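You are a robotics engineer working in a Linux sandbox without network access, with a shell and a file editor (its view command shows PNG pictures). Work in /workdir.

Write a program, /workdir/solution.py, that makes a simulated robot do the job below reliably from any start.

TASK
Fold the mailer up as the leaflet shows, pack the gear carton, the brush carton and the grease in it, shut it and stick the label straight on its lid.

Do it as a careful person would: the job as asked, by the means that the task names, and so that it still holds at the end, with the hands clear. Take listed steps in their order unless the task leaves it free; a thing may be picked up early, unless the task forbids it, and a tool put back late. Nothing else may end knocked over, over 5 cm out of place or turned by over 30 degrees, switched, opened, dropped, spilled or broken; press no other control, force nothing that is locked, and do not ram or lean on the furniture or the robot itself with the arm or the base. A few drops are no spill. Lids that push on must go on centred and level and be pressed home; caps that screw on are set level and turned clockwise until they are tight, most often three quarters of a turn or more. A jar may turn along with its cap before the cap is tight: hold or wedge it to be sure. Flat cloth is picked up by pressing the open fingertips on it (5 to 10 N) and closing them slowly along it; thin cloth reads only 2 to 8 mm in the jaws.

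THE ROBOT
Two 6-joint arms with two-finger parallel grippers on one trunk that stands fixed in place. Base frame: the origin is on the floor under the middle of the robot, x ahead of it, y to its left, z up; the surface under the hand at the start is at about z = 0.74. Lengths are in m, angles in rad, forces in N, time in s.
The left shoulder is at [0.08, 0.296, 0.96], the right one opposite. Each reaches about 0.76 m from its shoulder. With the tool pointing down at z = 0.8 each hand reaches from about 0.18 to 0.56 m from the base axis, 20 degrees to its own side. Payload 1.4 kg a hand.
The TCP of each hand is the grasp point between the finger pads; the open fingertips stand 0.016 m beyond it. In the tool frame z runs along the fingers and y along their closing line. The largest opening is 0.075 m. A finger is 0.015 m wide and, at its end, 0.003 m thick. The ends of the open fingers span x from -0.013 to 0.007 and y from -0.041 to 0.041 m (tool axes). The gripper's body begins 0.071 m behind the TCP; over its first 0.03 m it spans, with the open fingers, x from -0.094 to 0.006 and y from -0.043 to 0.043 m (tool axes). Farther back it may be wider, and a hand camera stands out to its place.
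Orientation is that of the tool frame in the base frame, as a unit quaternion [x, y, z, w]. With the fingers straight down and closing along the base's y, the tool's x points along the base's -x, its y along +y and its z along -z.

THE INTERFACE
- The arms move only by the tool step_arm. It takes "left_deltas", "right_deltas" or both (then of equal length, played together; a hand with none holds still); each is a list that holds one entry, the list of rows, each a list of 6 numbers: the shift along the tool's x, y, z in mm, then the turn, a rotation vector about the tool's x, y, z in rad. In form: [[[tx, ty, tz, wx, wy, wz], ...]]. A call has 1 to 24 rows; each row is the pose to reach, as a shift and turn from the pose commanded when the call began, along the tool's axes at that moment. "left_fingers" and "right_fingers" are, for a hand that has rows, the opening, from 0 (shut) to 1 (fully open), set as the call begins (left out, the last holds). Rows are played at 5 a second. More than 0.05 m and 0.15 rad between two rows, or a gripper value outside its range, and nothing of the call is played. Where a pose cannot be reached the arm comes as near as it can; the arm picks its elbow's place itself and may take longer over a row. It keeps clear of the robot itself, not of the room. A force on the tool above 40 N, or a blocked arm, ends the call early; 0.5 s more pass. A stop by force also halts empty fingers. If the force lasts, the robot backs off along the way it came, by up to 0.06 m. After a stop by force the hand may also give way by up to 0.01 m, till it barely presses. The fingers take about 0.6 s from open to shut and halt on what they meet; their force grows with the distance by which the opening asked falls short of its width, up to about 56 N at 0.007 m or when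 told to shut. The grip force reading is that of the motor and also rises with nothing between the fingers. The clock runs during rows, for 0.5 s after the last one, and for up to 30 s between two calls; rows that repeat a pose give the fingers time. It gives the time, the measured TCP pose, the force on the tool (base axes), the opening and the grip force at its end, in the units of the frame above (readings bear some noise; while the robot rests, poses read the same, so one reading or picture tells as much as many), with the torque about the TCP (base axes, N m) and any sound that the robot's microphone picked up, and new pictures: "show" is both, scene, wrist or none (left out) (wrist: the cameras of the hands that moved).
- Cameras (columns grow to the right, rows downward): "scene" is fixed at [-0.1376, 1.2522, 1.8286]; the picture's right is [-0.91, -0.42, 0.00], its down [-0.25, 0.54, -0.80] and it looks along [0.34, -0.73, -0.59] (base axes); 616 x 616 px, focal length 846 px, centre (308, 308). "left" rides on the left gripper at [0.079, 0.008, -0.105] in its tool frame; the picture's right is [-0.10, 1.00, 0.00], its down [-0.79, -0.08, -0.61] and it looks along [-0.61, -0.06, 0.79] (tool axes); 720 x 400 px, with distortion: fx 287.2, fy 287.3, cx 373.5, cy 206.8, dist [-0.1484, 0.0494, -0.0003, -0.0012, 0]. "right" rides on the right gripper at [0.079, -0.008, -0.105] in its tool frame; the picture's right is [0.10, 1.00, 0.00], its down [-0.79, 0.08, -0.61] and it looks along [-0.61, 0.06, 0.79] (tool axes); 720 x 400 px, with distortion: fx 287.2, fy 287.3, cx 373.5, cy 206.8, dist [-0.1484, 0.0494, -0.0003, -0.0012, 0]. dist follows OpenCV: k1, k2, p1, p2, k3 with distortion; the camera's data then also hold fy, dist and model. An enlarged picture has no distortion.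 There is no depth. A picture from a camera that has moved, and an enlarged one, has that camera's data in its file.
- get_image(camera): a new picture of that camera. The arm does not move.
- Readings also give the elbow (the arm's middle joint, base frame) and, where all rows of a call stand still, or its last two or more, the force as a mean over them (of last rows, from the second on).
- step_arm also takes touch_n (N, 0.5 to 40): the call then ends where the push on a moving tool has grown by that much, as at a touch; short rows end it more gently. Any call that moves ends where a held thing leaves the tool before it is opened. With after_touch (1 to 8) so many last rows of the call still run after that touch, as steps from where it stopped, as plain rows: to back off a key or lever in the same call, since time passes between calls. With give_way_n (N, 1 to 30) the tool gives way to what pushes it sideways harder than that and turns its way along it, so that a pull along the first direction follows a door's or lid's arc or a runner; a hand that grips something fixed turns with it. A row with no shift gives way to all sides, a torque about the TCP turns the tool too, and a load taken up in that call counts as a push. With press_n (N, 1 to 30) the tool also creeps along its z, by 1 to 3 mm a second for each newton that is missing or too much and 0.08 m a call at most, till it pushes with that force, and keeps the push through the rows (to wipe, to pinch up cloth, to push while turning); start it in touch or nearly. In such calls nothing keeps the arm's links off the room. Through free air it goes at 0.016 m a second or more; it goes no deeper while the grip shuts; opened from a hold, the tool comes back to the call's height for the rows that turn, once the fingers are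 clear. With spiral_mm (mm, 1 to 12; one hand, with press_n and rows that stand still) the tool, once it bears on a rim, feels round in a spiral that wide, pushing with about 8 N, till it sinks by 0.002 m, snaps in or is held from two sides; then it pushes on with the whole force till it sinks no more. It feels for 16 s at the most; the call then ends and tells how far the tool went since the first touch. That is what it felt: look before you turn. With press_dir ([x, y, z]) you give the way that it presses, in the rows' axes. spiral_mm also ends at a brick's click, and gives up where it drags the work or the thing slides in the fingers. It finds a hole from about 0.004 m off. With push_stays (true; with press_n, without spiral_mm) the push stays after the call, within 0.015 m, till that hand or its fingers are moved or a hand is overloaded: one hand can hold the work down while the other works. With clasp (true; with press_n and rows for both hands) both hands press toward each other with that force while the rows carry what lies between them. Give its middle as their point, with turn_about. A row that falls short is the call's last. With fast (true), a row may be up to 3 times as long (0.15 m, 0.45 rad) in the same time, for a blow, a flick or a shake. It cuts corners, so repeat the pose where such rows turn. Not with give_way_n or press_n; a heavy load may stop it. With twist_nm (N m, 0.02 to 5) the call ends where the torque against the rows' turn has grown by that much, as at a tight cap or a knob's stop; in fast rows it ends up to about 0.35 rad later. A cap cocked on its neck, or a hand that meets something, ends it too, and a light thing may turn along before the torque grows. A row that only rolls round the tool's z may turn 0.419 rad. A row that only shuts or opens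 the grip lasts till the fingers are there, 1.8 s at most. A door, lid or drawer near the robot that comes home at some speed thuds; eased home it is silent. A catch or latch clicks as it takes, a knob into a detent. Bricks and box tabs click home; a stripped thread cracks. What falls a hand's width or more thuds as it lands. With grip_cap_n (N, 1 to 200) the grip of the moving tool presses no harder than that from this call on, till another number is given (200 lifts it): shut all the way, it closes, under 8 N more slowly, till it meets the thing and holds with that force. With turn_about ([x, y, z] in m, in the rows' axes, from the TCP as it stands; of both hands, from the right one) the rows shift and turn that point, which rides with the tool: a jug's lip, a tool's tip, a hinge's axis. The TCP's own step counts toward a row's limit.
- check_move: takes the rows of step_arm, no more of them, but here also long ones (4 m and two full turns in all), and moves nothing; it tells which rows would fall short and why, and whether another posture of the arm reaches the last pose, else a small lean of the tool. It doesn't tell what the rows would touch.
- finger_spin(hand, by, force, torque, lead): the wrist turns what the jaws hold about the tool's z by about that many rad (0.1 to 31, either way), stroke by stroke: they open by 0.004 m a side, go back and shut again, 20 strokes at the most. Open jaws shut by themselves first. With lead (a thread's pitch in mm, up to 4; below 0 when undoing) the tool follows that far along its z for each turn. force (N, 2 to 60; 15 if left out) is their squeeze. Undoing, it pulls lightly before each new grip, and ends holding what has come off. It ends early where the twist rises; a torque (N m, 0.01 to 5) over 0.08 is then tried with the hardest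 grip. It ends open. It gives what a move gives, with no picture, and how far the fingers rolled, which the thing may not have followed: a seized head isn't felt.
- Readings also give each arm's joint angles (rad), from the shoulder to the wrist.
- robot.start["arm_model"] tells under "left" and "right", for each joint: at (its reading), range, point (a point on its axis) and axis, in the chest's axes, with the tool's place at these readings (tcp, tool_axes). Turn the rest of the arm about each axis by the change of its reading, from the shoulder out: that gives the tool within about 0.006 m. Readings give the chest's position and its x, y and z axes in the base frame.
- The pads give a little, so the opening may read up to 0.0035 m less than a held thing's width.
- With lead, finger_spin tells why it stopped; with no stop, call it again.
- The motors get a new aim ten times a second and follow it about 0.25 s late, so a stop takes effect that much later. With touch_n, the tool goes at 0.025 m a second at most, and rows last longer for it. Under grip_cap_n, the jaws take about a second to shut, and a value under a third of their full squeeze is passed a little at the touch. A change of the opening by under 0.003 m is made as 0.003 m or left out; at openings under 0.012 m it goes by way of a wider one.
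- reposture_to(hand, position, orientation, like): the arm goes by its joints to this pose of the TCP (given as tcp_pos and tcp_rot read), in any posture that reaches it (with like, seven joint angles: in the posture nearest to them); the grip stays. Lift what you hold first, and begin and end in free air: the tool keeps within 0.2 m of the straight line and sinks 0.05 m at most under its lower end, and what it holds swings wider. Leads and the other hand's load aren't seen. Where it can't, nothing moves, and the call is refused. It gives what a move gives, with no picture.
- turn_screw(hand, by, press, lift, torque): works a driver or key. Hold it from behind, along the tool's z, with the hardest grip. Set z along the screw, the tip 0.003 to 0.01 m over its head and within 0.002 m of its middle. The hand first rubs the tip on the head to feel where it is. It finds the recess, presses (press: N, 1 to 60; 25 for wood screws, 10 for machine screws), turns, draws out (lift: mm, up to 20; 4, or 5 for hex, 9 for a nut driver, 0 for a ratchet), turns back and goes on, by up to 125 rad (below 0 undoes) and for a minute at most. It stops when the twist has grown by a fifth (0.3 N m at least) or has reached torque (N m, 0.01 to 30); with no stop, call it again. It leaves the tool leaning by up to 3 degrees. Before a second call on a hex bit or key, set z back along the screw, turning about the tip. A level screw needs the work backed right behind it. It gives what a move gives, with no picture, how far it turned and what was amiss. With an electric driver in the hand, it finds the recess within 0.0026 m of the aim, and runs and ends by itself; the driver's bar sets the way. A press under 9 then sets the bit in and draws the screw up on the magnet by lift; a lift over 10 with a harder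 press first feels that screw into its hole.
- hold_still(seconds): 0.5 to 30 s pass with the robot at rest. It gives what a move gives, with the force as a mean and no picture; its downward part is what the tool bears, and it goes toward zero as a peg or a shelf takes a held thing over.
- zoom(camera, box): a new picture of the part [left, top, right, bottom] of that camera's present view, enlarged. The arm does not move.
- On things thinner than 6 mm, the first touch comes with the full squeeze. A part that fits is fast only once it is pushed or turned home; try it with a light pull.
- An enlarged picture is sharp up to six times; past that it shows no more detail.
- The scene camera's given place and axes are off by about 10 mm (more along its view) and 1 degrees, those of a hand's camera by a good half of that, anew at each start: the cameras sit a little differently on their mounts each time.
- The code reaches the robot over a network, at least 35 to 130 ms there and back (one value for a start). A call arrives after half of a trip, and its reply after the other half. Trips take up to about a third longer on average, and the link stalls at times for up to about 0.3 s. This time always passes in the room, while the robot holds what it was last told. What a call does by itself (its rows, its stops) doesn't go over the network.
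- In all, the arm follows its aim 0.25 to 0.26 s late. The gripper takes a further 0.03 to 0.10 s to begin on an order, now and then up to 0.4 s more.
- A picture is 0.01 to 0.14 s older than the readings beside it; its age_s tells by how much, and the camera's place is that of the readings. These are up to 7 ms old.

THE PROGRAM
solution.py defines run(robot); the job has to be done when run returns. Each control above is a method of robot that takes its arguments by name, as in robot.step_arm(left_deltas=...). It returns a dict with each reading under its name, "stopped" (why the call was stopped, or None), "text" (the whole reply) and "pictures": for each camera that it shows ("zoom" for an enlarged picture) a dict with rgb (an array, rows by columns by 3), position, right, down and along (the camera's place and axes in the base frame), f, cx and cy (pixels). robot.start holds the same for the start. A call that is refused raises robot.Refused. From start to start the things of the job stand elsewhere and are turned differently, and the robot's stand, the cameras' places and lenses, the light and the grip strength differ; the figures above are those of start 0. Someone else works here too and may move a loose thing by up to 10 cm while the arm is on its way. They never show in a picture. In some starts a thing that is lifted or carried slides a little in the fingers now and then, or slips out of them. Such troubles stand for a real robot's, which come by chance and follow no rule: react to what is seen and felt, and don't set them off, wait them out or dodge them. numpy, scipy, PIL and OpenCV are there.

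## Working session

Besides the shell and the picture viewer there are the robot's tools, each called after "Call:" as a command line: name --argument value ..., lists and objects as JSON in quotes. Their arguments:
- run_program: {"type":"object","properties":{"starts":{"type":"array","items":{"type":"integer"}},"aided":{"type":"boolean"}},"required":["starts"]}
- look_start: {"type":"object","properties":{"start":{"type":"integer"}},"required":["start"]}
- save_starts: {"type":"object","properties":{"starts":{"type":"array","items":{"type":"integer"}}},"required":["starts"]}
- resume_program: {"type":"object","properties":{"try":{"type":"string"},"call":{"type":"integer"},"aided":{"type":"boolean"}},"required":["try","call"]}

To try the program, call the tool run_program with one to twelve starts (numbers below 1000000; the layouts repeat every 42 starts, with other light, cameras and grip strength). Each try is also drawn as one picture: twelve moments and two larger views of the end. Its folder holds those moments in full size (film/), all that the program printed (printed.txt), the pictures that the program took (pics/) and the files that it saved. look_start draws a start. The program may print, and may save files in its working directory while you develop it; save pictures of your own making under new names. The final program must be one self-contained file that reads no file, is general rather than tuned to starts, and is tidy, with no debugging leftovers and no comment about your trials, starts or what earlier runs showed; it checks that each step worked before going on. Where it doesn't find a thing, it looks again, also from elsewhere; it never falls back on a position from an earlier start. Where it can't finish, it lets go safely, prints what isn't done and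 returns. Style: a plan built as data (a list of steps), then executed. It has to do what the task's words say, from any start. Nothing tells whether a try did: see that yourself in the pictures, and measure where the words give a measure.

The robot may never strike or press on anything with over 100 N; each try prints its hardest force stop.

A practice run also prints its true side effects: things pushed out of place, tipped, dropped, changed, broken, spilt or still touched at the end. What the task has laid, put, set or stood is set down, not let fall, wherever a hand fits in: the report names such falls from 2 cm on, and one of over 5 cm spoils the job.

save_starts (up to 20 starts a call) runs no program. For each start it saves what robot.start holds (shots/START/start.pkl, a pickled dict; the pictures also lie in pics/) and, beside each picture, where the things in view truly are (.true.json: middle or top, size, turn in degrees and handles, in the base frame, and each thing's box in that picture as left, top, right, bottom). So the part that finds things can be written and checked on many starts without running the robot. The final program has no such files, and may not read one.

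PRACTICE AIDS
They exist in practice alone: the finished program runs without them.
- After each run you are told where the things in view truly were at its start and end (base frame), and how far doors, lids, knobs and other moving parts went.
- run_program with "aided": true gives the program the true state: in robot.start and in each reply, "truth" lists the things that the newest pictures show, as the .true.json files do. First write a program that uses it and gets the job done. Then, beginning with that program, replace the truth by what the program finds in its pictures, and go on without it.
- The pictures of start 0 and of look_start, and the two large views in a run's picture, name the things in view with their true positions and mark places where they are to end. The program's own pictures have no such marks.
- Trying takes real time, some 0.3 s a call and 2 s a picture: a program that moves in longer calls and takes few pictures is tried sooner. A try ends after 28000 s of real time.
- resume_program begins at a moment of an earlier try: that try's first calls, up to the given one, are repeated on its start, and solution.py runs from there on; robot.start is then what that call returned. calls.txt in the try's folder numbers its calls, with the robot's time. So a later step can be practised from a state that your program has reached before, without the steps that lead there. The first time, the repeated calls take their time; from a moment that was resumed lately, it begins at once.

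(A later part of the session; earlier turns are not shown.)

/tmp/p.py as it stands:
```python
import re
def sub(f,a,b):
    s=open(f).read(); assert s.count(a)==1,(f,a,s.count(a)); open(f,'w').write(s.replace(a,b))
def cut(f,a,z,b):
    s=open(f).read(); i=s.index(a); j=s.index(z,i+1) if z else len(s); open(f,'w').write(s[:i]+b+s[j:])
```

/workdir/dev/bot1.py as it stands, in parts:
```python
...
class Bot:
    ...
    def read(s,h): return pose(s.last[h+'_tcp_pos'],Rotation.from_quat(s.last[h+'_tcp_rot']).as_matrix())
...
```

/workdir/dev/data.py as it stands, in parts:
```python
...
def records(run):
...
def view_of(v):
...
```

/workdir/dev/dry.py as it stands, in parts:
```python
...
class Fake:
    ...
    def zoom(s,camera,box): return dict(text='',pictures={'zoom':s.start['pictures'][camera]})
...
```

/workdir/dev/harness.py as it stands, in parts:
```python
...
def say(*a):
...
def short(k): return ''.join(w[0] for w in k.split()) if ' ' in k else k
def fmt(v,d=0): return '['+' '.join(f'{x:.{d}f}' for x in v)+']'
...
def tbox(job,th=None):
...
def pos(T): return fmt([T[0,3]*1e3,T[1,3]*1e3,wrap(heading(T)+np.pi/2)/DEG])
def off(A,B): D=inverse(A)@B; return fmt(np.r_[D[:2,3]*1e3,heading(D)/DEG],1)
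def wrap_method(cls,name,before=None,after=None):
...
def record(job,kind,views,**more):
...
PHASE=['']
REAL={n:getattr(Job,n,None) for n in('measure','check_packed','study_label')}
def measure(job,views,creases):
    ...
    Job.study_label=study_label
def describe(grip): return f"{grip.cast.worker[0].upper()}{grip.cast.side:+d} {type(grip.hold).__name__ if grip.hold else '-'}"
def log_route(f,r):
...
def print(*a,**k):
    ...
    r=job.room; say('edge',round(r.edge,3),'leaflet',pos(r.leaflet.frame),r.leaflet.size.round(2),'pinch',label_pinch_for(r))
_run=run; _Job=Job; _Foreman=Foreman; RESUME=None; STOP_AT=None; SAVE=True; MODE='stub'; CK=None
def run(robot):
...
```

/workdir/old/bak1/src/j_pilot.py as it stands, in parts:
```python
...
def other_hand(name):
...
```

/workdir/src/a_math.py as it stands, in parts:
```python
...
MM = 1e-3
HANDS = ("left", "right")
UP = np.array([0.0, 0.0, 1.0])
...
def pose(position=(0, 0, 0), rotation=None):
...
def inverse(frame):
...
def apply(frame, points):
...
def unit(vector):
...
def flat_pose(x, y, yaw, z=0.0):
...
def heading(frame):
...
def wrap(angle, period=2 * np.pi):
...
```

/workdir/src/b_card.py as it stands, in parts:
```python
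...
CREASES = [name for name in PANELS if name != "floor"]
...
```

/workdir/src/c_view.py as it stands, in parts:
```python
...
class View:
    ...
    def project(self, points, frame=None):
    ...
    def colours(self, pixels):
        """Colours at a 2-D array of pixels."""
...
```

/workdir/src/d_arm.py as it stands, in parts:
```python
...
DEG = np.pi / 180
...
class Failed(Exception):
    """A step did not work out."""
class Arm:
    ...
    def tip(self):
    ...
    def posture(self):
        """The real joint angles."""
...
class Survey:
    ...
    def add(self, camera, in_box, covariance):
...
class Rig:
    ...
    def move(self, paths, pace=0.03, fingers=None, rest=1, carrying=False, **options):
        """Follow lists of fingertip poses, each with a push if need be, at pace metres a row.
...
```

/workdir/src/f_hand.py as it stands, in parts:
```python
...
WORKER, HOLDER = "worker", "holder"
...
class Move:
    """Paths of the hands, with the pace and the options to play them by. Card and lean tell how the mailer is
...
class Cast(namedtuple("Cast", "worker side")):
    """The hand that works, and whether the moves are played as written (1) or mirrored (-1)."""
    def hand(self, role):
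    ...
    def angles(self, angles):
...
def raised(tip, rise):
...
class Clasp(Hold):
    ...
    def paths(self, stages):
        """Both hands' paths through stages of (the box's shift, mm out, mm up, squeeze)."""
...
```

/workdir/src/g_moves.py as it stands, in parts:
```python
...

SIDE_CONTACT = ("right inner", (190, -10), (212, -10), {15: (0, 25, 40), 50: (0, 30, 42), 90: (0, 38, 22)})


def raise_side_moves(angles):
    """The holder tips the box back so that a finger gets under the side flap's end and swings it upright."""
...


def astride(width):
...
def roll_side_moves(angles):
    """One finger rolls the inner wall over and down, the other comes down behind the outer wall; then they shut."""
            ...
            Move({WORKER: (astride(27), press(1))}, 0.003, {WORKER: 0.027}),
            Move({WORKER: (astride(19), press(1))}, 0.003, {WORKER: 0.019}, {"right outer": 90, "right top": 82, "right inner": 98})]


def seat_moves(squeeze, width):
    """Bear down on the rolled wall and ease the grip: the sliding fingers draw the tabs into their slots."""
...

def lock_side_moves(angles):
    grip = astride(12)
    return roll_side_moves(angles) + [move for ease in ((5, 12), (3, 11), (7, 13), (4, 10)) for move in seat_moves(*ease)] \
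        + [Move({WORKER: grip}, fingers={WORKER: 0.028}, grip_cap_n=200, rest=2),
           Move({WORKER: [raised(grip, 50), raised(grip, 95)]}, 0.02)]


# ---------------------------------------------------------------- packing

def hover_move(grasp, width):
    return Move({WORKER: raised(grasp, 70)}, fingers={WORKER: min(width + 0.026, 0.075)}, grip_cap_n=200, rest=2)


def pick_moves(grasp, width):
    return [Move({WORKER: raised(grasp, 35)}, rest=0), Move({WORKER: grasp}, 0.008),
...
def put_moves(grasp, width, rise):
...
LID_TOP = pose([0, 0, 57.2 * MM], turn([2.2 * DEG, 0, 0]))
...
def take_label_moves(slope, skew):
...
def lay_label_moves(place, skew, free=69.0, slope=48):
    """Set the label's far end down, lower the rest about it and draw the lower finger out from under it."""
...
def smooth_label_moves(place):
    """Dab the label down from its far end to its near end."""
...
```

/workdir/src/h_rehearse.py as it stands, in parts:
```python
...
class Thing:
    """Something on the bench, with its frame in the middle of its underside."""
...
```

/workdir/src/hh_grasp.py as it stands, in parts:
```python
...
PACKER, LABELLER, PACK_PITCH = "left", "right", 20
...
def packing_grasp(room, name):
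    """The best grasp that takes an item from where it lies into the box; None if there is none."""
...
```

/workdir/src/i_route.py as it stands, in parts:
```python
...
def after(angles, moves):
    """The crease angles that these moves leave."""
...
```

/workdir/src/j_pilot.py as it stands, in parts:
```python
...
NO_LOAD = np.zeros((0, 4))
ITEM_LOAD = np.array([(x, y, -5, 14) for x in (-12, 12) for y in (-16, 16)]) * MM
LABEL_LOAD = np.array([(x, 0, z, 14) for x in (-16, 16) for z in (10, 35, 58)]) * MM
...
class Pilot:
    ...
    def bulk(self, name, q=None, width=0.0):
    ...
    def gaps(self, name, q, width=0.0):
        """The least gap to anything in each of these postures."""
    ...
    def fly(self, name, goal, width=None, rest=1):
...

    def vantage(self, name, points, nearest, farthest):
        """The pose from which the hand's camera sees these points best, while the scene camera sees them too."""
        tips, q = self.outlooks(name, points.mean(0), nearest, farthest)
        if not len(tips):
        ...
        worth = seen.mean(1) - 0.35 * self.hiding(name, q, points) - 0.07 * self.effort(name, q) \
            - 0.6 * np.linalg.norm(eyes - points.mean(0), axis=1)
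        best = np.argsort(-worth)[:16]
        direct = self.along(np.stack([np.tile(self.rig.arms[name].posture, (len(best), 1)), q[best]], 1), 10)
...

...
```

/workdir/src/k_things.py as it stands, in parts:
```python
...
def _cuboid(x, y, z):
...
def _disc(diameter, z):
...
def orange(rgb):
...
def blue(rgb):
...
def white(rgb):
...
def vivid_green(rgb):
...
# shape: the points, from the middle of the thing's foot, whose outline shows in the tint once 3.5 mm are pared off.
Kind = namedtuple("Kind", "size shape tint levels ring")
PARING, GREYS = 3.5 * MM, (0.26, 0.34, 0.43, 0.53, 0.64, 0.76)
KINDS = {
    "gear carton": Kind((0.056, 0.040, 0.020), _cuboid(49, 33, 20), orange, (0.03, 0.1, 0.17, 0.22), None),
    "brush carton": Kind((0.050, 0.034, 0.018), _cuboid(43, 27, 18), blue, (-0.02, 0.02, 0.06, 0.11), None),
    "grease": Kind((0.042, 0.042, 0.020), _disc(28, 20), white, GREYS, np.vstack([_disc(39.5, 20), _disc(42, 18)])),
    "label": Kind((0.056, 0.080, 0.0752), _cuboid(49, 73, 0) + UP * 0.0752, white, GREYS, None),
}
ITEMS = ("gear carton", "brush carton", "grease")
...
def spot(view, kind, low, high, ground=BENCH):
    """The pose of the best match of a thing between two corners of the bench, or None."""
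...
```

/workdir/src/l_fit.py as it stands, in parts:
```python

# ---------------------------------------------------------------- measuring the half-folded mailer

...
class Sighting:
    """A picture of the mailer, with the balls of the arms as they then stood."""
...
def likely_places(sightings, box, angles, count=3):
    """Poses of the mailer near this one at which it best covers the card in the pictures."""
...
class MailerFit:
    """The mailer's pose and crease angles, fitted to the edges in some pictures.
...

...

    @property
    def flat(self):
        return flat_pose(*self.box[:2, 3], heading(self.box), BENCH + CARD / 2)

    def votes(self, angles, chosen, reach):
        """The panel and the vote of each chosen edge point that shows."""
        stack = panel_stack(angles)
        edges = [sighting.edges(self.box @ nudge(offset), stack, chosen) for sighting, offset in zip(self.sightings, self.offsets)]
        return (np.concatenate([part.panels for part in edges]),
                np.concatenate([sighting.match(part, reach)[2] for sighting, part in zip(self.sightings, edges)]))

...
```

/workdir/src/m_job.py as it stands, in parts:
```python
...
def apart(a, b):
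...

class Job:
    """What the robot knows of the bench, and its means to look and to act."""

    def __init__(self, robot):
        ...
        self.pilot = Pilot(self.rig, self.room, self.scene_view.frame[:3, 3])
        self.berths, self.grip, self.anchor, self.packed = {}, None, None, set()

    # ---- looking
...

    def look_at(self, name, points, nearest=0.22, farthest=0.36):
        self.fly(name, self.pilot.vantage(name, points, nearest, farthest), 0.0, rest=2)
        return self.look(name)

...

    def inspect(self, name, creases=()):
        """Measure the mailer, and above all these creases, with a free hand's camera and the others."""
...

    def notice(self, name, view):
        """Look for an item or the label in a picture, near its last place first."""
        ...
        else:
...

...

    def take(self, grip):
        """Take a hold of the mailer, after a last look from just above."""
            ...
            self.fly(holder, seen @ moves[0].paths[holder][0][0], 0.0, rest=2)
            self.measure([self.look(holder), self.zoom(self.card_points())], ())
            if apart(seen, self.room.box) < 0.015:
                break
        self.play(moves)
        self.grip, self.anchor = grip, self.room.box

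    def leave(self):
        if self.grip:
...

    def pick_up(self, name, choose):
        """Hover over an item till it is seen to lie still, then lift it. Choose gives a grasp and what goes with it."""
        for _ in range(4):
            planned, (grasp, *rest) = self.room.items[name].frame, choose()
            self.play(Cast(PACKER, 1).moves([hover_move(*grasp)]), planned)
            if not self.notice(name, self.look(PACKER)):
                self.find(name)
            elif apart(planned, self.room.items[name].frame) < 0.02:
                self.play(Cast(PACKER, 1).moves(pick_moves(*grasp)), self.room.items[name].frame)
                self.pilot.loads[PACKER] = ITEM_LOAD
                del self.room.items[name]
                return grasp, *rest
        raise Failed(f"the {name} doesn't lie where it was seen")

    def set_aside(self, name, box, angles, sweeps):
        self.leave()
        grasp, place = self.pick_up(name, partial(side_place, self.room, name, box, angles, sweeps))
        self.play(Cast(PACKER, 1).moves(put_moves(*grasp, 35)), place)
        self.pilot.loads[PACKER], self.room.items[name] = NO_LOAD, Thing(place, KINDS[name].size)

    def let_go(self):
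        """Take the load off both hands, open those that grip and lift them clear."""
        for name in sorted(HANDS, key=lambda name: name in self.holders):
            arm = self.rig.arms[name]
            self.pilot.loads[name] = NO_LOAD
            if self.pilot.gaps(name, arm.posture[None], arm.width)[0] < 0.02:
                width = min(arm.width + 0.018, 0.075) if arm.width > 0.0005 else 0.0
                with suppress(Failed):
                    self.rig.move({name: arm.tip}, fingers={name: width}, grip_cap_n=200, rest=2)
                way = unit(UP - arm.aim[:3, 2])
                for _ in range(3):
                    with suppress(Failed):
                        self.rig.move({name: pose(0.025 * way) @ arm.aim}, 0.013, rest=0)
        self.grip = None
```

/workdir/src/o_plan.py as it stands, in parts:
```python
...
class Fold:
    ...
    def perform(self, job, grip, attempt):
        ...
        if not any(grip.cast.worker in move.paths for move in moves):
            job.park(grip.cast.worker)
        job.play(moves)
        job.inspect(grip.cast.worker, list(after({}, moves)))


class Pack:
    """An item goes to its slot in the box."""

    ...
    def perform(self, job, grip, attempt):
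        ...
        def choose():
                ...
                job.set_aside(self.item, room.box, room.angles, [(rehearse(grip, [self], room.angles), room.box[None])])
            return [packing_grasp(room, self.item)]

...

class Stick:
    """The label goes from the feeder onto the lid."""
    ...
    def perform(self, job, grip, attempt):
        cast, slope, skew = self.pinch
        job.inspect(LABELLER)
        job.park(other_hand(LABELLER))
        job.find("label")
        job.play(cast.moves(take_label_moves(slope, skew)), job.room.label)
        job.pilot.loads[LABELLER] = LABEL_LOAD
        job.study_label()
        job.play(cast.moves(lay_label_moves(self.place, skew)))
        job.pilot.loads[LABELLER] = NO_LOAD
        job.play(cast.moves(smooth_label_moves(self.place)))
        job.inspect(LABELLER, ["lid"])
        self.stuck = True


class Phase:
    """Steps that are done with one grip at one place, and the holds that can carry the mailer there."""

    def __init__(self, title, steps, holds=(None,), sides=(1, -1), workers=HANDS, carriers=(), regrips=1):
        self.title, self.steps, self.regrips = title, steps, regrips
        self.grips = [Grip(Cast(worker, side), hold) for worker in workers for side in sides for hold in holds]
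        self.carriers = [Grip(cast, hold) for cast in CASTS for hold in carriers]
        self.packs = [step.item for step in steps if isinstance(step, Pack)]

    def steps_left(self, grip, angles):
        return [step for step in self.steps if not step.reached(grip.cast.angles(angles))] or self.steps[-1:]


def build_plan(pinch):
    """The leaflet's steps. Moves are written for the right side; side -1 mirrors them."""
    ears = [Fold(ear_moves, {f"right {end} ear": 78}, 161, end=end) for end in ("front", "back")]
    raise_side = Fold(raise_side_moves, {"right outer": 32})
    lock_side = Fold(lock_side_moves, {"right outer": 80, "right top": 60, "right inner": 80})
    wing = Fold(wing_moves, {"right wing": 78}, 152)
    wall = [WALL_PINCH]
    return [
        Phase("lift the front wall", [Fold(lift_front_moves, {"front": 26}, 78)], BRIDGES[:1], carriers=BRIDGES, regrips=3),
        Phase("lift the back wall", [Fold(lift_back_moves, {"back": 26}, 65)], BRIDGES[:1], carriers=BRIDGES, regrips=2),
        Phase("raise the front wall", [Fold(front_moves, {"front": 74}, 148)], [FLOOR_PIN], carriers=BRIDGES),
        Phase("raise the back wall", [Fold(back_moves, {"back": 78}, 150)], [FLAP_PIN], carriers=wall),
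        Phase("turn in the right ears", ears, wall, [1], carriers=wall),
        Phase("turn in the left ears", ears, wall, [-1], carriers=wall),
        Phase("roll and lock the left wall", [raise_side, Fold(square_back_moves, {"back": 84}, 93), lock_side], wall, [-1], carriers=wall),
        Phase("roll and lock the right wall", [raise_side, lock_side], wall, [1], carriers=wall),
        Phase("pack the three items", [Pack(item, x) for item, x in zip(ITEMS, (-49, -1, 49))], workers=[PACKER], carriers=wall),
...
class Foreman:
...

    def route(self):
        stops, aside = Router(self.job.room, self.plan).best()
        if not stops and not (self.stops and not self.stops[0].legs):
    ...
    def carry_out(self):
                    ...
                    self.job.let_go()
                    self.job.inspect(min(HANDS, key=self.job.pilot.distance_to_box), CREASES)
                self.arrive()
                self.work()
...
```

View /tmp/m.png

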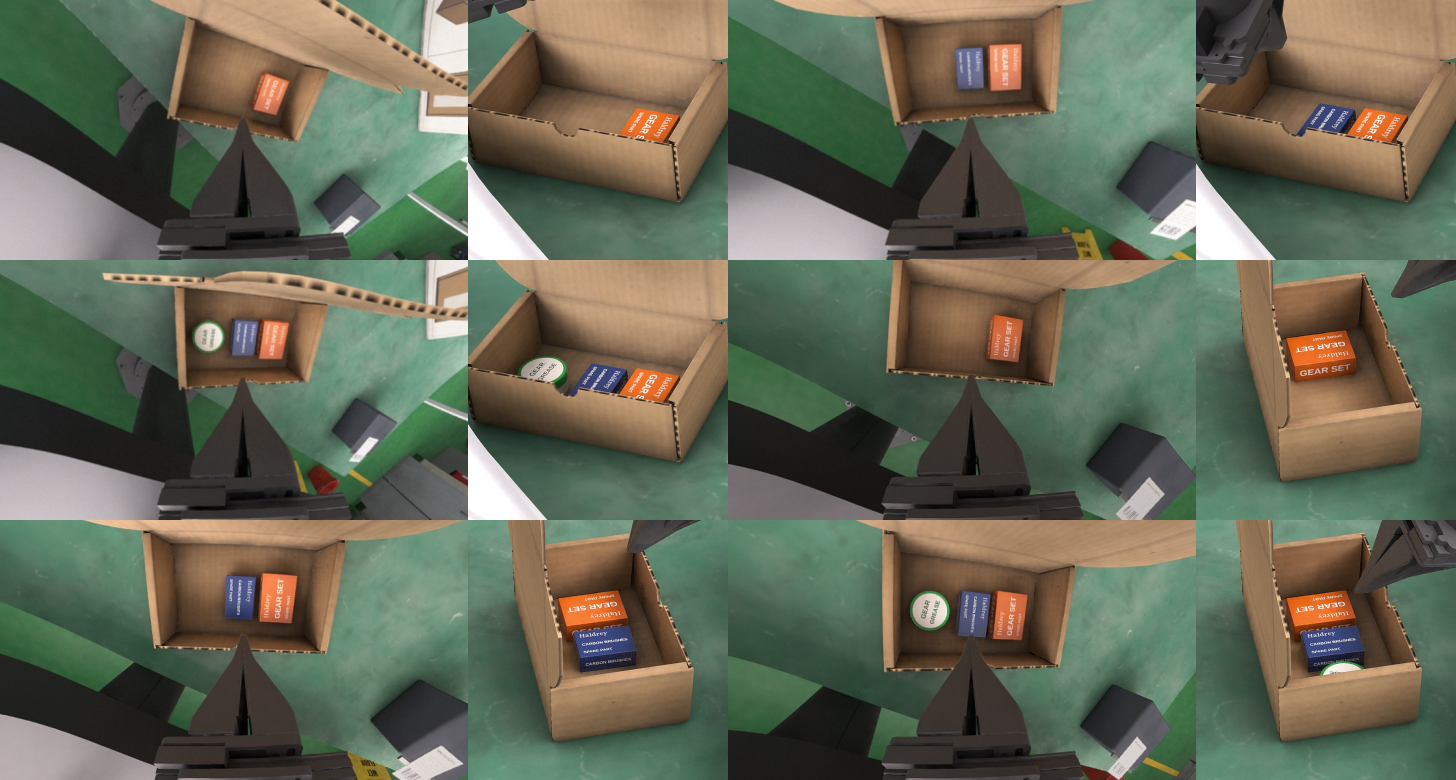

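```bash
cd /workdir; cp -r src old/src_v3; cat > /tmp/e.py <<'E'
exec(open('/tmp/p.py').read())
M='src/m_job.py'; O='src/o_plan.py'; G='src/g_moves.py'; J='src/j_pilot.py'; L='src/l_fit.py'; K='src/k_things.py'
sub(M,'''        self.berths, self.grip, self.anchor, self.packed = {}, None, None, set()
''','''        self.berths, self.grip, self.anchor, self.cargo, self.packed, self.locked = {}, None, None, None, set(), set()
''')
sub(M,'''    def look_at(self, name, points, nearest=0.22, farthest=0.36):
        self.fly(name, self.pilot.vantage(name, points, nearest, farthest), 0.0, rest=2)
''','''    def look_at(self, name, points, nearest=0.22, farthest=0.36, tried=()):
        self.fly(name, self.pilot.vantage(name, points, nearest, farthest, tried), 0.0, rest=2)
''')
cut(M,'    def inspect(self','    def notice(','''    def sightings(self, *views):
        balls = np.vstack([self.pilot.bulk(name)[0] for name in HANDS]).astype(float)
        return [Sighting(view, balls, 2.5 if view.camera in self.holders else 1.0) for view in views]

    def measure(self, sightings, creases=()):
        """Fit the mailer to some pictures, searching all round if it has been moved; returns the fit if it is sound."""
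        room = self.room
        fit = MailerFit(sightings, room.box, room.angles, creases, self.locked)
        if not fit.sound:
            sightings = sightings + self.sightings(self.look("scene"))
            fit = max([fit] + [MailerFit(sightings, box, room.angles, creases, self.locked)
                               for box in likely_places(sightings, room.box, room.angles)], key=lambda fit: fit.score)
        if fit.sound:
            room.box, room.angles = fit.flat, fit.angles
            return fit

    def inspect(self, name, creases=()):
        """Measure the mailer, and above all these creases, with a free hand's camera and the others.
        What doesn't show well is looked at again from elsewhere."""
        sightings, eyes, unseen, fit = [], [], creases, None
        for _ in range(3):
            points = self.card_points(unseen)
            view = self.look_at(name, points, tried=eyes)
            eyes.append(view.frame[:3, 3])
            sightings = sightings[:1] * bool(fit) + self.sightings(view, self.zoom(points), *map(self.look, self.holders))
            fit = self.measure(sightings, creases)
            unseen = fit.unseen(creases) if fit else creases
            if fit and (not unseen or len(eyes) > 1):
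                break
        if not fit:
            raise Failed("the mailer can't be made out")

''')
sub(M,'''            self.measure([self.look(holder), self.zoom(self.card_points())], ())
            if apart(seen, self.room.box) < 0.015:
                break
''','''            if not self.measure(self.sightings(self.look(holder), self.zoom(self.card_points()))):
                self.inspect(holder)
            elif apart(seen, self.room.box) < 0.015:
                break
''')
cut(M,'    def pick_up(self',None,'''    def pick_up(self, name, choose):
        """Hover over an item till it is seen to lie still, then lift it. Choose gives a grasp and what goes with it."""
        for _ in range(4):
            planned, (grasp, *rest) = self.room.items[name].frame, choose()
            self.play(Cast(PACKER, 1).moves([hover_move(*grasp)]), planned)
            if not self.notice(name, self.look(PACKER)):
                self.find(name)
            elif apart(planned, self.room.items[name].frame) < 0.02:
                place = self.room.items[name].frame
                self.play(Cast(PACKER, 1).moves(pick_moves(*grasp)), place)
                self.pilot.loads[PACKER], self.cargo = ITEM_LOAD, Cargo(name, grasp, place)
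                del self.room.items[name]
                return rest
        raise Failed(f"the {name} doesn't lie where it was seen")

    def put_down(self, moves, frame=None):
        self.play(Cast(PACKER, 1).moves(moves), frame)
        self.pilot.loads[PACKER], self.cargo = NO_LOAD, None

    def put_on_bench(self, place):
        name, grasp, _ = self.cargo
        self.put_down(put_moves(*grasp, 35), place)
        self.room.items[name] = Thing(place, KINDS[name].size)

    def set_aside(self, name, box, angles, sweeps):
        self.leave()
        self.put_on_bench(*self.pick_up(name, partial(side_place, self.room, name, box, angles, sweeps)))

    def locate(self, name):
        """Find out where an item that has left the hand has got to: into the box, or else onto the bench."""
        inside, eyes = apply(self.room.box, BOX_INSIDE), []
        for _ in range(2 if len(self.locked) == 6 else 0):
            view = self.look_at(PACKER, inside[::23], 0.2, 0.3, eyes)
            eyes.append(view.frame[:3, 3])
            if KINDS[name].shows(view.colours(view.project(inside)[None])).sum() > 12:
                return self.packed.add(name)
        self.find(name)

    # ---- after a setback

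    def lift_clear(self, name):
        """Take the load off a hand that is near something, open it unless it carries, and lift it."""
        arm = self.rig.arms[name]
        if self.pilot.gaps(name, arm.posture[None], arm.width)[0] < 0.02:
            width = min(arm.width + 0.018, 0.075) if arm.width > 0.0005 else 0.0
            with suppress(Failed):
                self.rig.move({name: arm.tip}, fingers={} if len(self.pilot.loads[name]) else {name: width}, grip_cap_n=200, rest=2)
            way = UP if len(self.pilot.loads[name]) else unit(UP - arm.aim[:3, 2])
            for _ in range(3):
                with suppress(Failed):
                    self.rig.move({name: pose(0.025 * way) @ arm.aim}, 0.013, rest=0)

    def let_go(self):
        """Free both hands: the mailer is set down, and an item that is still in the fingers goes back to its place."""
        if self.cargo and not 0.012 < self.rig.arms[PACKER].width < self.cargo.grasp.width + 0.004:
            self.pilot.loads[PACKER], self.cargo = NO_LOAD, None
        holder = self.grip.cast.hand(HOLDER) if self.grip and WORKER not in self.grip.hold.roles else None
        for name in HANDS:
            if name != holder:
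                self.lift_clear(name)
        if holder:
            held = self.rig.arms[holder].aim @ inverse(self.grip.cast.tip(self.grip.hold.tip))
            if held[2, 2] > 0.98 and apart(held, self.anchor) > 0.02:
                self.anchor = self.room.box = flat_pose(*held[:2, 3], heading(held), self.anchor[2, 3])
            try:
                self.leave()
            except Failed:
                self.lift_clear(holder)
        self.grip = None
        if self.cargo:
            self.put_on_bench(self.cargo.origin)

    def take_stock(self):
        """Look the mailer over, and find any item that has gone astray."""
        self.inspect(min((name for name in HANDS if not len(self.pilot.loads[name])), key=self.pilot.distance_to_box), CREASES)
        for name in ITEMS:
            if name not in self.room.items and name not in self.packed:
                self.locate(name)
''')
sub(M,'''class Job:
''','''Cargo = namedtuple("Cargo", "name grasp origin")
BOX_INSIDE = np.mgrid[-80:81:4, -48:49:4, 16:17].reshape(3, -1).T * MM


class Job:
''')
# pilot
sub(J,'''    def vantage(self, name, points, nearest, farthest):
        """The pose from which the hand's camera sees these points best, while the scene camera sees them too."""
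''','''    def vantage(self, name, points, nearest, farthest, tried=()):
        """The pose from which the hand's camera sees these points best, while the scene camera sees them too.
        It keeps away from the places that the camera has tried."""
''')
sub(J,'''            - 0.6 * np.linalg.norm(eyes - points.mean(0), axis=1)
''','''            - 0.6 * np.linalg.norm(eyes - points.mean(0), axis=1) \\
            - sum(5 * (0.14 - np.linalg.norm(eyes - eye, axis=1)).clip(0) for eye in tried)
''')
# fit
sub(L,'''    def votes(self, angles''','''    @property
    def sound(self):
        return self.score > 45 and self.agreement > 0.68 - 0.0003 * self.score

    def unseen(self, creases):
        """Those of a few creases whose angle rests on too little of the pictures."""
        return [crease for crease in creases if self.support[crease] < 5 and "top" not in crease and "inner" not in crease
                and len(creases) < len(CREASES)]

    def votes(self, angles''')
# kinds
sub(K,'''Kind = namedtuple("Kind", "size shape tint levels ring")''','''# shows: which pixels are of a colour that only this thing has.
Kind = namedtuple("Kind", "size shape tint levels ring shows")''')
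sub(K,'''0.17, 0.22), None),''','''0.17, 0.22), None,
                        lambda rgb: orange(rgb) > 0.25),''')
sub(K,'''0.06, 0.11), None),''','''0.06, 0.11), None,
                         lambda rgb: blue(rgb) > 0.08),''')
sub(K,'''_disc(42, 18)])),''','''_disc(42, 18)]),
                   lambda rgb: (vivid_green(rgb) > 0.1) | (white(rgb) > 0.62) & (np.abs(orange(rgb)) < 0.04)),''')
sub(K,'''white, GREYS, None),''','''white, GREYS, None, None),''')
# lock
cut(G,'def lock_side_moves','# ------','''def lock_side_moves(angles):
    """A wall that already stands rolled only needs seating."""
    grip = astride(12)
    if min(angles["right outer"], angles["right inner"]) < 80:
        moves = roll_side_moves(angles)
    else:
        moves = [Move({WORKER: [raised(grip, 95), raised(grip, 50)]}, fingers={WORKER: 0.036}, grip_cap_n=200),
                 Move({WORKER: grip}, 0.008), Move({WORKER: grip}, 0.003, {WORKER: 0.019}, LOCKED)]
    return moves + [move for ease in ((5, 12), (3, 11), (7, 13), (4, 10)) for move in seat_moves(*ease)] \\
        + [Move({WORKER: grip}, fingers={WORKER: 0.028}, grip_cap_n=200, rest=2),
           Move({WORKER: [raised(grip, 50), raised(grip, 95)]}, 0.02)]


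''')
sub(G,'''{WORKER: 0.019}, {"right outer": 90, "right top": 82, "right inner": 98})]''','''{WORKER: 0.019}, LOCKED)]''')
sub(G,'''def raise_side_moves(angles):''','''def raise_side_moves(angles):''')
sub(G,'''(0, 38, 22)})
''','''(0, 38, 22)})
LOCKED = {"right outer": 90, "right top": 82, "right inner": 98}
''')
sub(O,'''class Pack:
''','''class Lock(Fold):
    """A side wall is rolled over. It is locked once both its tabs have clicked, or else if it stays up try after try."""

    def __init__(self):
        super().__init__(lock_side_moves, {"right outer": 80, "right top": 60, "right inner": 80})
        self.tries = 0

    def done(self, job, grip):
        return set(grip.cast.angles(LOCKED)) <= job.locked

    def perform(self, job, grip, attempt):
        clicks = job.rig.clicks
        super().perform(job, grip, attempt)
        self.tries = self.tries + 1 if super().done(job, grip) else 0
        if self.tries > 2 or job.rig.clicks >= clicks + 2 and grip.cast.angles(job.room.angles)["right outer"] > 80:
            job.locked |= set(grip.cast.angles(LOCKED))
            job.room.angles = {**job.room.angles, **grip.cast.angles(LOCKED)}


class Pack:
''')
cut(O,'''            return [packing_grasp(room, self.item)]''','class Stick','''            grasp = packing_grasp(room, self.item)
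            if not grasp:
                raise Failed(f"the {self.item} can't be gripped where it lies")
            return [grasp]

        job.pick_up(self.item, choose)
        job.put_down(self.moves(room.angles, None))
        job.locate(self.item)


''')
cut(O,'''        cast, slope, skew = self.pinch''','class Phase','''        cast, slope, skew = self.pinch
        if not len(job.pilot.loads[LABELLER]):
            job.inspect(LABELLER)
            if self.seen_on_lid(job) is None:
                self.fetch(job)
        if len(job.pilot.loads[LABELLER]):
            hover, *lay = cast.moves(lay_label_moves(self.place, skew))
            job.play([hover])
            job.measure(job.sightings(job.zoom(job.card_points())))
            job.pilot.loads[LABELLER] = NO_LOAD
            job.play([hover] + lay)
        job.play(cast.moves(smooth_label_moves(self.place)))
        job.inspect(LABELLER, ["lid"])
        label = self.seen_on_lid(job)
        self.stuck = label is not None
        if self.stuck and abs(wrap(heading(label), np.pi)) > 5 * DEG:
            print("The label is on the lid, but not straight.")

    def fetch(self, job):
        cast, slope, skew = self.pinch
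        job.park(other_hand(LABELLER))
        job.find("label")
        job.play(cast.moves(take_label_moves(slope, skew)), job.room.label)
        if job.notice("label", job.look(LABELLER)):
            raise Failed("the label is still on the feeder")
        job.pilot.loads[LABELLER] = LABEL_LOAD

    @staticmethod
    def seen_on_lid(job):
        """The label's pose in the box frame, if it shows on the lid."""
        kind, box = KINDS["label"], job.room.box
        lid = apply(box @ LID_TOP, _cuboid(160, 100, 0))
        for look in (partial(job.zoom, lid), partial(job.look_at, LABELLER, lid + 0.004 * UP)):
            place = spot(look(), kind, box[:2, 3] - 0.05, box[:2, 3] + 0.05, lid[:, 2].mean() - kind.size[2])
            if place is not None and np.linalg.norm((place - box)[:2, 3]) < 0.07:
                return inverse(box) @ place


''')
sub(O,'''    lock_side = Fold(lock_side_moves, {"right outer": 80, "right top": 60, "right inner": 80})
''','')
sub(O,'''93), lock_side]''','''93), Lock()]''')
sub(O,'''[raise_side, lock_side]''','''[raise_side, Lock()]''')
sub(O,'''                    self.job.inspect(min(HANDS, key=self.job.pilot.distance_to_box), CREASES)
''','''                    self.job.take_stock()
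''')
E
python3 /tmp/e.py; cat dev/dry.py; cat /tmp/wrong.txt /tmp/moved.txt
```

```text
"""kinematic dry run: python3 dev/dry.py START"""
import os,sys; os.environ['OMP_NUM_THREADS']='1'; os.environ['OPENBLAS_NUM_THREADS']='1'
N=int(sys.argv[1]); os.makedirs(f'/tmp/dry/{N}',exist_ok=True); os.chdir(f'/tmp/dry/{N}')
if os.path.exists('log.txt'): os.remove('log.txt')
exec(open('/workdir/dev/rooms.py').read())
exec(compile(open('/workdir/dev/harness.py').read(),'harness','exec'))
ROOM,BLANK,LABEL=true_room(N)
class Fake:
    class Refused(Exception): pass
    def __init__(s,n):
        s.start=pickle.load(open(f'/workdir/shots/{n}/start.pkl','rb'))
        s.r={k:v for k,v in s.start.items() if k!='pictures'}; s.r['text']=''; s.r['pictures']={}; s.r['stopped']=None
        s.arms={h:Arm(h,s.start) for h in HANDS}; s.T={h:a.read for h,a in s.arms.items()}; s.q={h:a.q for h,a in s.arms.items()}
    def step_arm(s,**k):
        for h in s.T:
            if h+'_deltas' in k:
                rows=np.array(k[h+'_deltas'][0]); assert len(rows)<=24; T0=s.T[h]
                for d in rows:
                    T=T0@nudge(d*[1e-3,1e-3,1e-3,1,1,1]); e=twist(inverse(s.T[h])@T)
                    assert np.linalg.norm(e[:3])<0.05 and np.linalg.norm(e[3:])<0.15,e
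                    s.T[h]=T; s.q[h],m=s.arms[h].chain.solve(T,s.q[h])
                    if m<0.02: say('   joint margin',h,m)
                a=JOB.rig.arms[h]; T=a.chain.forward(a.q_aim)[0]
                s.r[h+'_tcp_pos']=T[:3,3].tolist(); s.r[h+'_tcp_rot']=Rotation.from_matrix(T[:3,:3]).as_quat().tolist(); s.r[h+'_joint angles']=np.insert(a.q_aim,2,0).tolist()
                if h+'_fingers' in k: s.r[h+'_gripper_width']=k[h+'_fingers']*0.075
        s.r['t']+=len(rows)*0.2+0.6
        return dict(s.r)
    def hold_still(s,seconds): s.r['t']+=seconds; return dict(s.r)
    def get_image(s,camera): return dict(text='',pictures={camera:s.start['pictures'][camera]})
    def zoom(s,camera,box): return dict(text='',pictures={'zoom':s.start['pictures'][camera]})
DRY=1
def _get_ready(job):
    global JOB; JOB=job; r=job.room; r.box=BLANK; r.edge,r.leaflet,r.items,r.feeder,r.label=ROOM.edge,ROOM.leaflet,dict(ROOM.items),ROOM.feeder,LABEL
    for h in HANDS: job.park(h)
Job.notice=lambda j,n,v:True
Job.verify=lambda *a:None; Job.feel=lambda *a:np.eye(4)
def cp(job,item): job.look_at(PACKER,apply(job.room.box,_cuboid(160,100,20)),0.2,0.3); job.packed.add(item)
Job.check_packed=cp
Job.study_label=lambda j:None
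if len(sys.argv)>2: exec(sys.argv[2])
run(Fake(N))
t1 121 [-0.  -0.2  0. ] sc 173 ag 0.79 sup 63  lbe=-0(-13)
t1 308 [-0.3 -0.6  0.3] sc 86 ag 0.68 sup 47 reloc 
t1 340 [-0.5  3.2  0.5] sc 23 ag 0.54 sup 99 reloc front*=53(89) back*=98(90) lid*=-9(0) lbe*=5(90) lw*=-12(1)
t1 479 [ 0.4 -1.   0.1] sc 226 ag 0.91 sup 8  tuck*=111(88)
t2 165 [ 0.7 -0.1  0. ] sc 328 ag 0.84 sup 15  lid=6(0)
t2 609 [-0.2 -0.9  0.2] sc -92 ag 0.37 sup 99 reloc front*=102(91) lid*=-1(51) tuck*=6(54) rbe*=81(90) rw*=75(89) lw*=-9(88)
t2 654 [ 0.2 -0.8  0.4] sc -62 ag 0.42 sup 99 reloc front*=78(91) lid*=30(52) tuck*=0(54) rw*=24(89) lfe*=100(90) lw*=-9(88)
t4 559 [-1.4  1.4  0.3] sc 110 ag 0.70 sup 99  lid*=8(-1) tuck*=-9(37) rbe*=6(87) rw*=-3(85) lfe*=107(93) lw*=31(87)
t4 586 [-1.6  0.6  0.1] sc 89 ag 0.67 sup 99 reloc lid*=-6(-1) tuck*=-13(38) rfe*=120(92) rw*=-11(85) lw*=100(87)
12 74 [-30.9  22.7  37.2] sc -218 ag 0.04 sup 99 reloc front*=95(35) back*=18(-0) lid*=25(-0) lfe*=98(0) lbe*=30(1) lo*=-14(-0) lt*=84(0) li*=102(0) lw*=-12(1)
84 rms [3.47 2.64 4.06] time 1.93 score [-218.38   86.49  227.69] ag [0.04 0.67 0.83]
```

```bash
cd /workdir; cat > /tmp/e.py <<'E'
exec(open('/tmp/p.py').read())
M='src/m_job.py'; O='src/o_plan.py'; G='src/g_moves.py'; J='src/j_pilot.py'; L='src/l_fit.py'; H='dev/harness.py'; D='dev/dry.py'
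cut(M,'    def take(self, grip)','    def leave(','''    def approach(self, name, moves):
        """Go to where a hand's moves begin and look at the mailer from there, since someone may have moved it."""
        first = next(move for move in moves if name in move.paths)
        for _ in range(3):
            seen = self.room.box
            self.fly(name, seen @ first.paths[name][0][0], 0.0, rest=2)
            if not self.measure(self.sightings(self.look(name), self.zoom(self.card_points()))):
                self.inspect(name)
            if apart(seen, self.room.box) < 0.015:
                break

    def take(self, grip):
        if grip == self.grip:
            return
        self.leave()
        if grip.hold:
            cast, hold = grip
            self.approach(cast.hand(HOLDER), cast.moves(hold.take(cast.angles(self.room.angles))))
            self.play(cast.moves(hold.take(cast.angles(self.room.angles))))
            self.grip, self.anchor = grip, self.room.box

''')
sub(M,'''    def take_stock(self):
        """Look the mailer over, and find any item that has gone astray."""
        self.inspect(min((name for name in HANDS if not len(self.pilot.loads[name])), key=self.pilot.distance_to_box), CREASES)
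''','''    def take_stock(self, creases):
        """Look the mailer over, and find any item that has gone astray."""
        self.inspect(min((name for name in HANDS if not len(self.pilot.loads[name])), key=self.pilot.distance_to_box), creases)
''')
sub(L,'''        """Those of a few creases whose angle rests on too little of the pictures."""
        return [crease for crease in creases if self.support[crease] < 5 and "top" not in crease and "inner" not in crease
                and len(creases) < len(CREASES)]
''','''        """Those of the creases whose angle rests on too little of the pictures."""
        return [crease for crease in creases if self.support[crease] < 5 and "top" not in crease and "inner" not in crease]
''')
sub(O,'''                    self.job.take_stock()
''','''                    self.job.take_stock(self.creases_in_play())
''')
sub(O,'''    def route(self):
''','''    def creases_in_play(self):
        if not self.stops:
            return []
        cast, hold = self.stops[0].grip
        angles = cast.angles(self.job.room.angles)
        return list(cast.angles(after({}, [move for step in self.plan[0].steps for move in step.moves(angles, hold)])))

    def route(self):
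''')
sub(O,'''        job.put_down(self.moves(room.angles, None))
''','''        moves = self.moves(room.angles, None)
        job.approach(PACKER, grip.cast.moves(moves))
        job.put_down(moves)
''')
sub(O,'''            hover, *lay = cast.moves(lay_label_moves(self.place, skew))
            job.play([hover])
            job.measure(job.sightings(job.zoom(job.card_points())))
            job.pilot.loads[LABELLER] = NO_LOAD
            job.play([hover] + lay)
''','''            hover, *lay = cast.moves(lay_label_moves(self.place, skew))
            job.approach(LABELLER, [hover])
            job.play([hover])
            job.pilot.loads[LABELLER] = NO_LOAD
            job.play(lay)
''')
sub(O,'''            job.park(grip.cast.worker)
        job.play(moves)
''','''            job.park(grip.cast.worker)
        if not grip.hold:
            job.approach(grip.cast.worker, moves)
        job.play(moves)
''')
# harness
cut(H,'REAL={n:','def describe(','''_measure=Job.measure
class FakeFit:
    def unseen(s,c): return []
def measure(job,sightings,creases=()):
    if 'DRY' in globals(): return FakeFit()
    views=[s.view for s in sightings]
    record(job,'measure',views,creases=list(creases),locked=set(job.locked),vballs=[s.balls for s in sightings],doubts=[s.doubt for s in sightings]); before=job.room.box
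    t0=time.process_time(); fit=_measure(job,sightings,creases); text=f'{time.process_time()-t0:.1f}s '
    text+=f'sc {fit.score:.0f} ag {fit.agreement:.2f} '+''.join(f'?{short(k)} ' for k in fit.unseen(creases)) if fit else 'UNSOUND '
    if SPY.truth:
        ta=SPY.angles(); text+='err'+off(tbox(job),job.room.box)+' '+' '.join(f'{short(k)}={v:.0f}({ta[k]:.0f})' for k,v in job.room.angles.items() if k in ta and (abs(v-ta[k])>4 or k in creases))
    else: text+=' '.join(f'{short(k)}={v:.0f}' for k,v in job.room.angles.items() if k in creases)
    say('   measure',[v.call for v in views],pos(job.room.box),'moved'+off(before,job.room.box),text)
    return fit
Job.measure=measure
def log_locate(job,r,item):
    t=SPY.truth.get(item); say('   located',item,item in job.packed,t and hasattr(job,'gauge') and fmt(apply(inverse(tbox(job)),apply(job.gauge,t['centre']))*1e3),t and t.get('tilt'))
wrap_method(Job,'locate',after=log_locate)
_sol=Stick.seen_on_lid
def sol(job):
    r=_sol(job); say('   on lid',None if r is None else off(np.eye(4),r),SPY.n); return r
Stick.seen_on_lid=staticmethod(sol)
''')
sub(H,"MODE='stub'; ","")
cut(D,'Job.notice=','if len(sys.argv)>2','''Job.notice=lambda j,n,v:not(n=='label' and j.rig.arms[LABELLER].tip[2,3]>0.88 and np.linalg.norm((j.rig.arms[LABELLER].tip-j.room.label)[:2,3])<0.03 and TAKEN)
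TAKEN=[]; _tl=Job.play
def play(j,moves,frame=None):
    _tl(j,moves,frame)
    if frame is j.room.label: TAKEN.append(1)
    if any(m.clicks for m in moves): j.rig.clicks+=2
Job.play=play
Job.verify=lambda *a:None; Job.feel=lambda *a:np.eye(4); Job.sightings=lambda j,*v:[]
def cp(job,item): job.look_at(PACKER,apply(job.room.box,BOX_INSIDE[::23]),0.2,0.3); job.packed.add(item)
Job.locate=cp
Stick.seen_on_lid=staticmethod(lambda j:np.eye(4) if TAKEN else None)
''')
E
python3 /tmp/e.py; cat /tmp/moved.txt; timeout 500 python3 dev/dry.py 2; grep -v "^       \|reach" /tmp/dry/2/log.txt | tail -22 | cut -c1-160
cat > /tmp/a.py <<'E'
exec(open('/workdir/dev/data.py').read())
for run in ('069_start1','069_start5','069_start2','069_start4'):
    R=records(run)
    for r in R:
        if r['kind']=='packed':
            w=view_of(r['views'][0]); c=w.colours(w.project(apply(r['box'],BOX_INSIDE))[None])
            print(run,r['item'],[int(KINDS[n].shows(c).sum()) for n in ITEMS])
for run in ('069_start1','069_start5'):
    r=records(run)[-1]; box=r['box']; kind=KINDS['label']; lid = apply(box @ LID_TOP, _cuboid(160, 100, 0))
    for v in r['views']:
        place=spot(view_of(v),kind, box[:2, 3] - 0.05, box[:2, 3] + 0.05, lid[:, 2].mean() - kind.size[2])
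        print(None if place is None else ((inverse(box)@place)[:2,3]*1e3,heading(inverse(box)@place)/DEG))
E
cat dev/lib.py; python3 /tmp/a.py
```

```text
Setback at 'pack the three items': the left hand can't reach [ 0.26 -0.14  0.9 ]
Setback at 'pack the three items': the left hand can't reach [ 0.33 -0.1   0.82]
Setback at 'pack the three items': the left hand can't reach [ 0.35 -0.15  0.82]
  take L-1 WallPinch 403
  carry to [374 -58 4] 414
  take R+1 TuckPinch 421
  do wing_moves  R+1 TuckPinch try 0 436
## turn in the lid's left wing | call 445 t 821 pics 101 cpu 91 real 117
  take L-1 TuckPinch 445
  do wing_moves  L-1 TuckPinch try 0 459
  do bend_tuck_moves  L-1 TuckPinch try 0 468
## lower the lid | call 478 t 877 pics 112 cpu 94 real 119
  do lower_lid_moves  L-1 - try 0 481
## tuck the flap in | call 491 t 901 pics 116 cpu 94 real 120
  take L-1 Backstop 491
  do curl_tuck_moves  L-1 Backstop try 0 496
  do tuck_in_moves  L-1 Backstop try 0 506
## press the lid home | call 518 t 950 pics 124 cpu 97 real 122
  do press_lid_moves  L-1 - try 0 519
## stick the label on | call 530 t 972 pics 128 cpu 98 real 123
  take L-1 Clasp 530
  carry to [394 -38 11] 537
  do label  R-1 - try 0 543
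  let go 588
## end call 589 t 1072 pics 140 cpu 100 real 125
import os; os.environ['OMP_NUM_THREADS']='1'; os.environ['OPENBLAS_NUM_THREADS']='1'
import json,pickle,glob,sys
sys.path.insert(0,'/workdir/dev')
from mont import mont
for f in sorted(glob.glob('/workdir/src/*.py')): exec(compile(open(f).read(),f,'exec'))
exec(open('/workdir/dev/truth.py').read())
069_start1 gear carton [121, 0, 0]
069_start1 brush carton [101, 0, 0]
069_start1 grease [7, 101, 69]
069_start5 gear carton [94, 0, 0]
069_start5 brush carton [11, 90, 6]
069_start5 grease [93, 100, 76]
069_start2 gear carton [118, 0, 0]
069_start2 brush carton [102, 105, 7]
069_start2 grease [126, 97, 67]
069_start4 gear carton [138, 0, 3]
069_start4 brush carton [155, 95, 0]
069_start4 grease [119, 81, 29]
(array([21.07,  1.38]), np.float64(-179.70706058748303))
(array([19.9 ,  0.84]), np.float64(-177.70706058748303))
None
(array([20.78,  1.01]), np.float64(-178.45074139335583))
```

```bash
cd /workdir; grep -A40 "## pack" /tmp/dry/2/log.txt | cut -c1-220 | head -60; cat /tmp/moved.txt; sed -n '/^class Arm/,/^class Survey/p' src/d_arm.py
```

```text
## pack the three items | call 329 t 616 pics 65 cpu 82 real 107
  take L-1 WallPinch 329
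  carry to [334 -98 19] 341
  do gear carton  L-1 - try 0 350
   reach left -0.013 [1.10 0.86 0.85 1.44 1.66 2.07] near [1.12 0.85 0.83 1.43 1.67 1.98] ideal [1.10 0.86 0.86 1.43 1.68 2.08] err [0.00 0.00 0.00 0.00 0.00 0.00]
!!!! Setback at 'pack the three items': the left hand can't reach [ 0.26 -0.14  0.9 ]
  let go 363
  do brush carton  L-1 - try 0 368
!!!! Setback at 'pack the three items': the left hand can't reach [ 0.33 -0.1   0.82]
  let go 381
  do grease  L-1 - try 0 386
!!!! Setback at 'pack the three items': the left hand can't reach [ 0.35 -0.15  0.82]
  let go 398
## turn in the lid's right wing | call 403 t 745 pics 88 cpu 88 real 114
  take L-1 WallPinch 403
  carry to [374 -58 4] 414
  take R+1 TuckPinch 421
  do wing_moves  R+1 TuckPinch try 0 436
## turn in the lid's left wing | call 445 t 821 pics 101 cpu 91 real 117
  take L-1 TuckPinch 445
  do wing_moves  L-1 TuckPinch try 0 459
  do bend_tuck_moves  L-1 TuckPinch try 0 468
## lower the lid | call 478 t 877 pics 112 cpu 94 real 119
  do lower_lid_moves  L-1 - try 0 481
## tuck the flap in | call 491 t 901 pics 116 cpu 94 real 120
  take L-1 Backstop 491
  do curl_tuck_moves  L-1 Backstop try 0 496
  do tuck_in_moves  L-1 Backstop try 0 506
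## press the lid home | call 518 t 950 pics 124 cpu 97 real 122
  do press_lid_moves  L-1 - try 0 519
## stick the label on | call 530 t 972 pics 128 cpu 98 real 123
  take L-1 Clasp 530
  carry to [394 -38 11] 537
  do label  R-1 - try 0 543
  let go 588
## end call 589 t 1072 pics 140 cpu 100 real 125
t1 366 [  2.4  52.  -61.9] sc -133 ag 0.09 sup 99 reloc 
t2 143 [-3.5  8.5  3.8] sc -148 ag 0.22 sup 99 reloc back=109(86)
t4 457 [ 0.2 -2.  -0. ] sc 111 ag 0.69 sup 99 reloc ri=107(76)
t4 559 [-1.3  1.5  0.3] sc 234 ag 0.86 sup 99 reloc rbe*=95(87)
t5 553 [-1.1  0.3 -0. ] sc 179 ag 0.85 sup 99 reloc rw=0(87)
12 74 [-1.1 -0.1  0.1] sc 172 ag 0.85 sup 99 reloc lfe*=-8(0)
40 rms [1.18 8.36 9.82] time 8.14 score [-147.68   99.25  197.83] ag [0.09 0.66 0.86]
class Arm:
    def __init__(self, name, start):
        self.name = name
        self.side = 1 if name == "left" else -1
        chest = pose(start["chest position"], turn(rotvec(np.array(start["chest axes"]).T)))
        self.chain = Chain(start["arm_model"][name], chest)
        self.real = Chain(start["arm_model"][name], chest)
        self.linkage = Linkage(self.chain)
        self.take_reading(start)
        self.mount = inverse(self.read) @ View(start["pictures"][name]).frame
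        self.set_errors(ERROR_MEAN.copy())
        self.resync()

    def take_reading(self, reply):
        rotation = Rotation.from_quat(reply[self.name + "_tcp_rot"]).as_matrix()
        self.read = pose(reply[self.name + "_tcp_pos"], rotation)
        self.q = self.chain.solve(self.read, np.array(reply[self.name + "_joint angles"])[self.chain.used])[0]
        self.width = reply[self.name + "_gripper_width"]

    def resync(self):
        """Take the present pose for the commanded one."""
        self.command, self.q_command, self.q_aim, self.lead = self.read, self.q, self.q, np.zeros(6)
        self.aim, self.push = self.tip, NO_PUSH

    def set_errors(self, errors):
        self.errors = errors
        frame = np.eye(4)
        for k, (point, axis) in enumerate(zip(self.chain.point, self.chain.axis)):
            frame = frame @ pose(point) @ nudge(errors[12 + 6 * k:18 + 6 * k]) @ pose(-point)
            self.real.point[k], self.real.axis[k] = apply(frame, point), frame[:3, :3] @ axis
            frame = frame @ hinge(point, axis, errors[k])
        self.real.tool = frame @ self.chain.tool @ TIP
        self.camera = inverse(TIP) @ self.mount @ nudge(errors[-6:])

    def weight_torques(self, q):
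        tool, points, axes = self.chain.forward(q)
        centres = [(points[k] + points[k + 1]) / 2 for k in (1, 2, 3)] + [points[5], apply(tool, [-0.04, 0, -0.1])]
        torques = np.zeros(6)
        for k, (centre, mass) in enumerate(zip(centres, (1.2, 1.0, 0.45, 0.4, 0.7)), 2):
            lever = centre - points[:k]
            torques[:k] -= 9.81 * mass * (axes[:k, 0] * lever[:, 1] - axes[:k, 1] * lever[:, 0])
        return torques

    def sag(self, q):
        torques = self.weight_torques(q)
        return self.errors[6:12] * torques + PLAY * np.tanh(torques / 0.05)

    def tip_at(self, q):
        """Real pose of the fingertips' middle for these joint readings."""
        return self.real.forward(q + self.sag(q))[0]

    @property
    def strain(self):
        """The joints' torques against what the hand touches."""
        return STIFFNESS * (self.q_command - self.lead - self.q)

    @property
    def tip(self):
        return self.tip_at(self.q - self.errors[6:12] * self.strain)

    @property
    def posture(self):
        """The real joint angles."""
        return self.q + self.errors[:6] + self.sag(self.q)

    def levers(self, q):
        """Joint torques for each newton at the fingertips."""
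        tool, points, axes = self.chain.forward(q)
        return np.cross(axes, apply(tool, TIP[:3, 3]) - points)

    @property
    def force(self):
        """The force with which the fingertips push, from the joints' give."""
        weights = 1 / (STIFFNESS * FRICTION.clip(0.2 * DEG))
        return np.linalg.lstsq(self.levers(self.q) * weights[:, None], self.strain * weights, rcond=None)[0]

    def joints_for(self, tip, near):
        """Joint readings that bring the real fingertips to this pose, and their margin to the joints' ends."""
        q, margin = self.real.solve(tip, near)
        return q - self.sag(q), margin

    def order(self, q, push):
        """The tool pose to command next, leading the joints by their friction and by their give under the push."""
        self.lead = np.clip(self.lead + 2 * (q - self.q_aim), -FRICTION, FRICTION)
        self.q_aim, self.aim, self.push = q, self.tip_at(q), push
        self.q_command = q + self.lead + (1 / STIFFNESS + self.errors[6:12]) * (self.levers(q) @ push)
        self.command = self.chain.forward(self.q_command)[0]
        return self.command

    def camera_model(self, q):
        """The real camera pose, with its derivatives (in its own axes) by the errors and by the joints."""
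        tip, points, axes = self.real.forward(q + self.sag(q))
        frame = tip @ self.camera
        back, lever = frame[:3, :3].T, frame[:3, 3] - points
        joints = np.vstack([back @ np.cross(axes, lever).T, back @ axes.T])
        columns = [joints, joints * self.weight_torques(q)]
        link = np.eye(3)
        for k in range(6):
            columns.append(np.block([[back @ link, back @ np.cross(link.T, lever[k]).T],
                                     [np.zeros((3, 3)), back @ link]]))
            link = turn(axes[k] * (q[k] - self.chain.at[k] + self.errors[k])) @ link
        return frame, np.hstack(columns + [np.eye(6)]), joints


class Survey:
```

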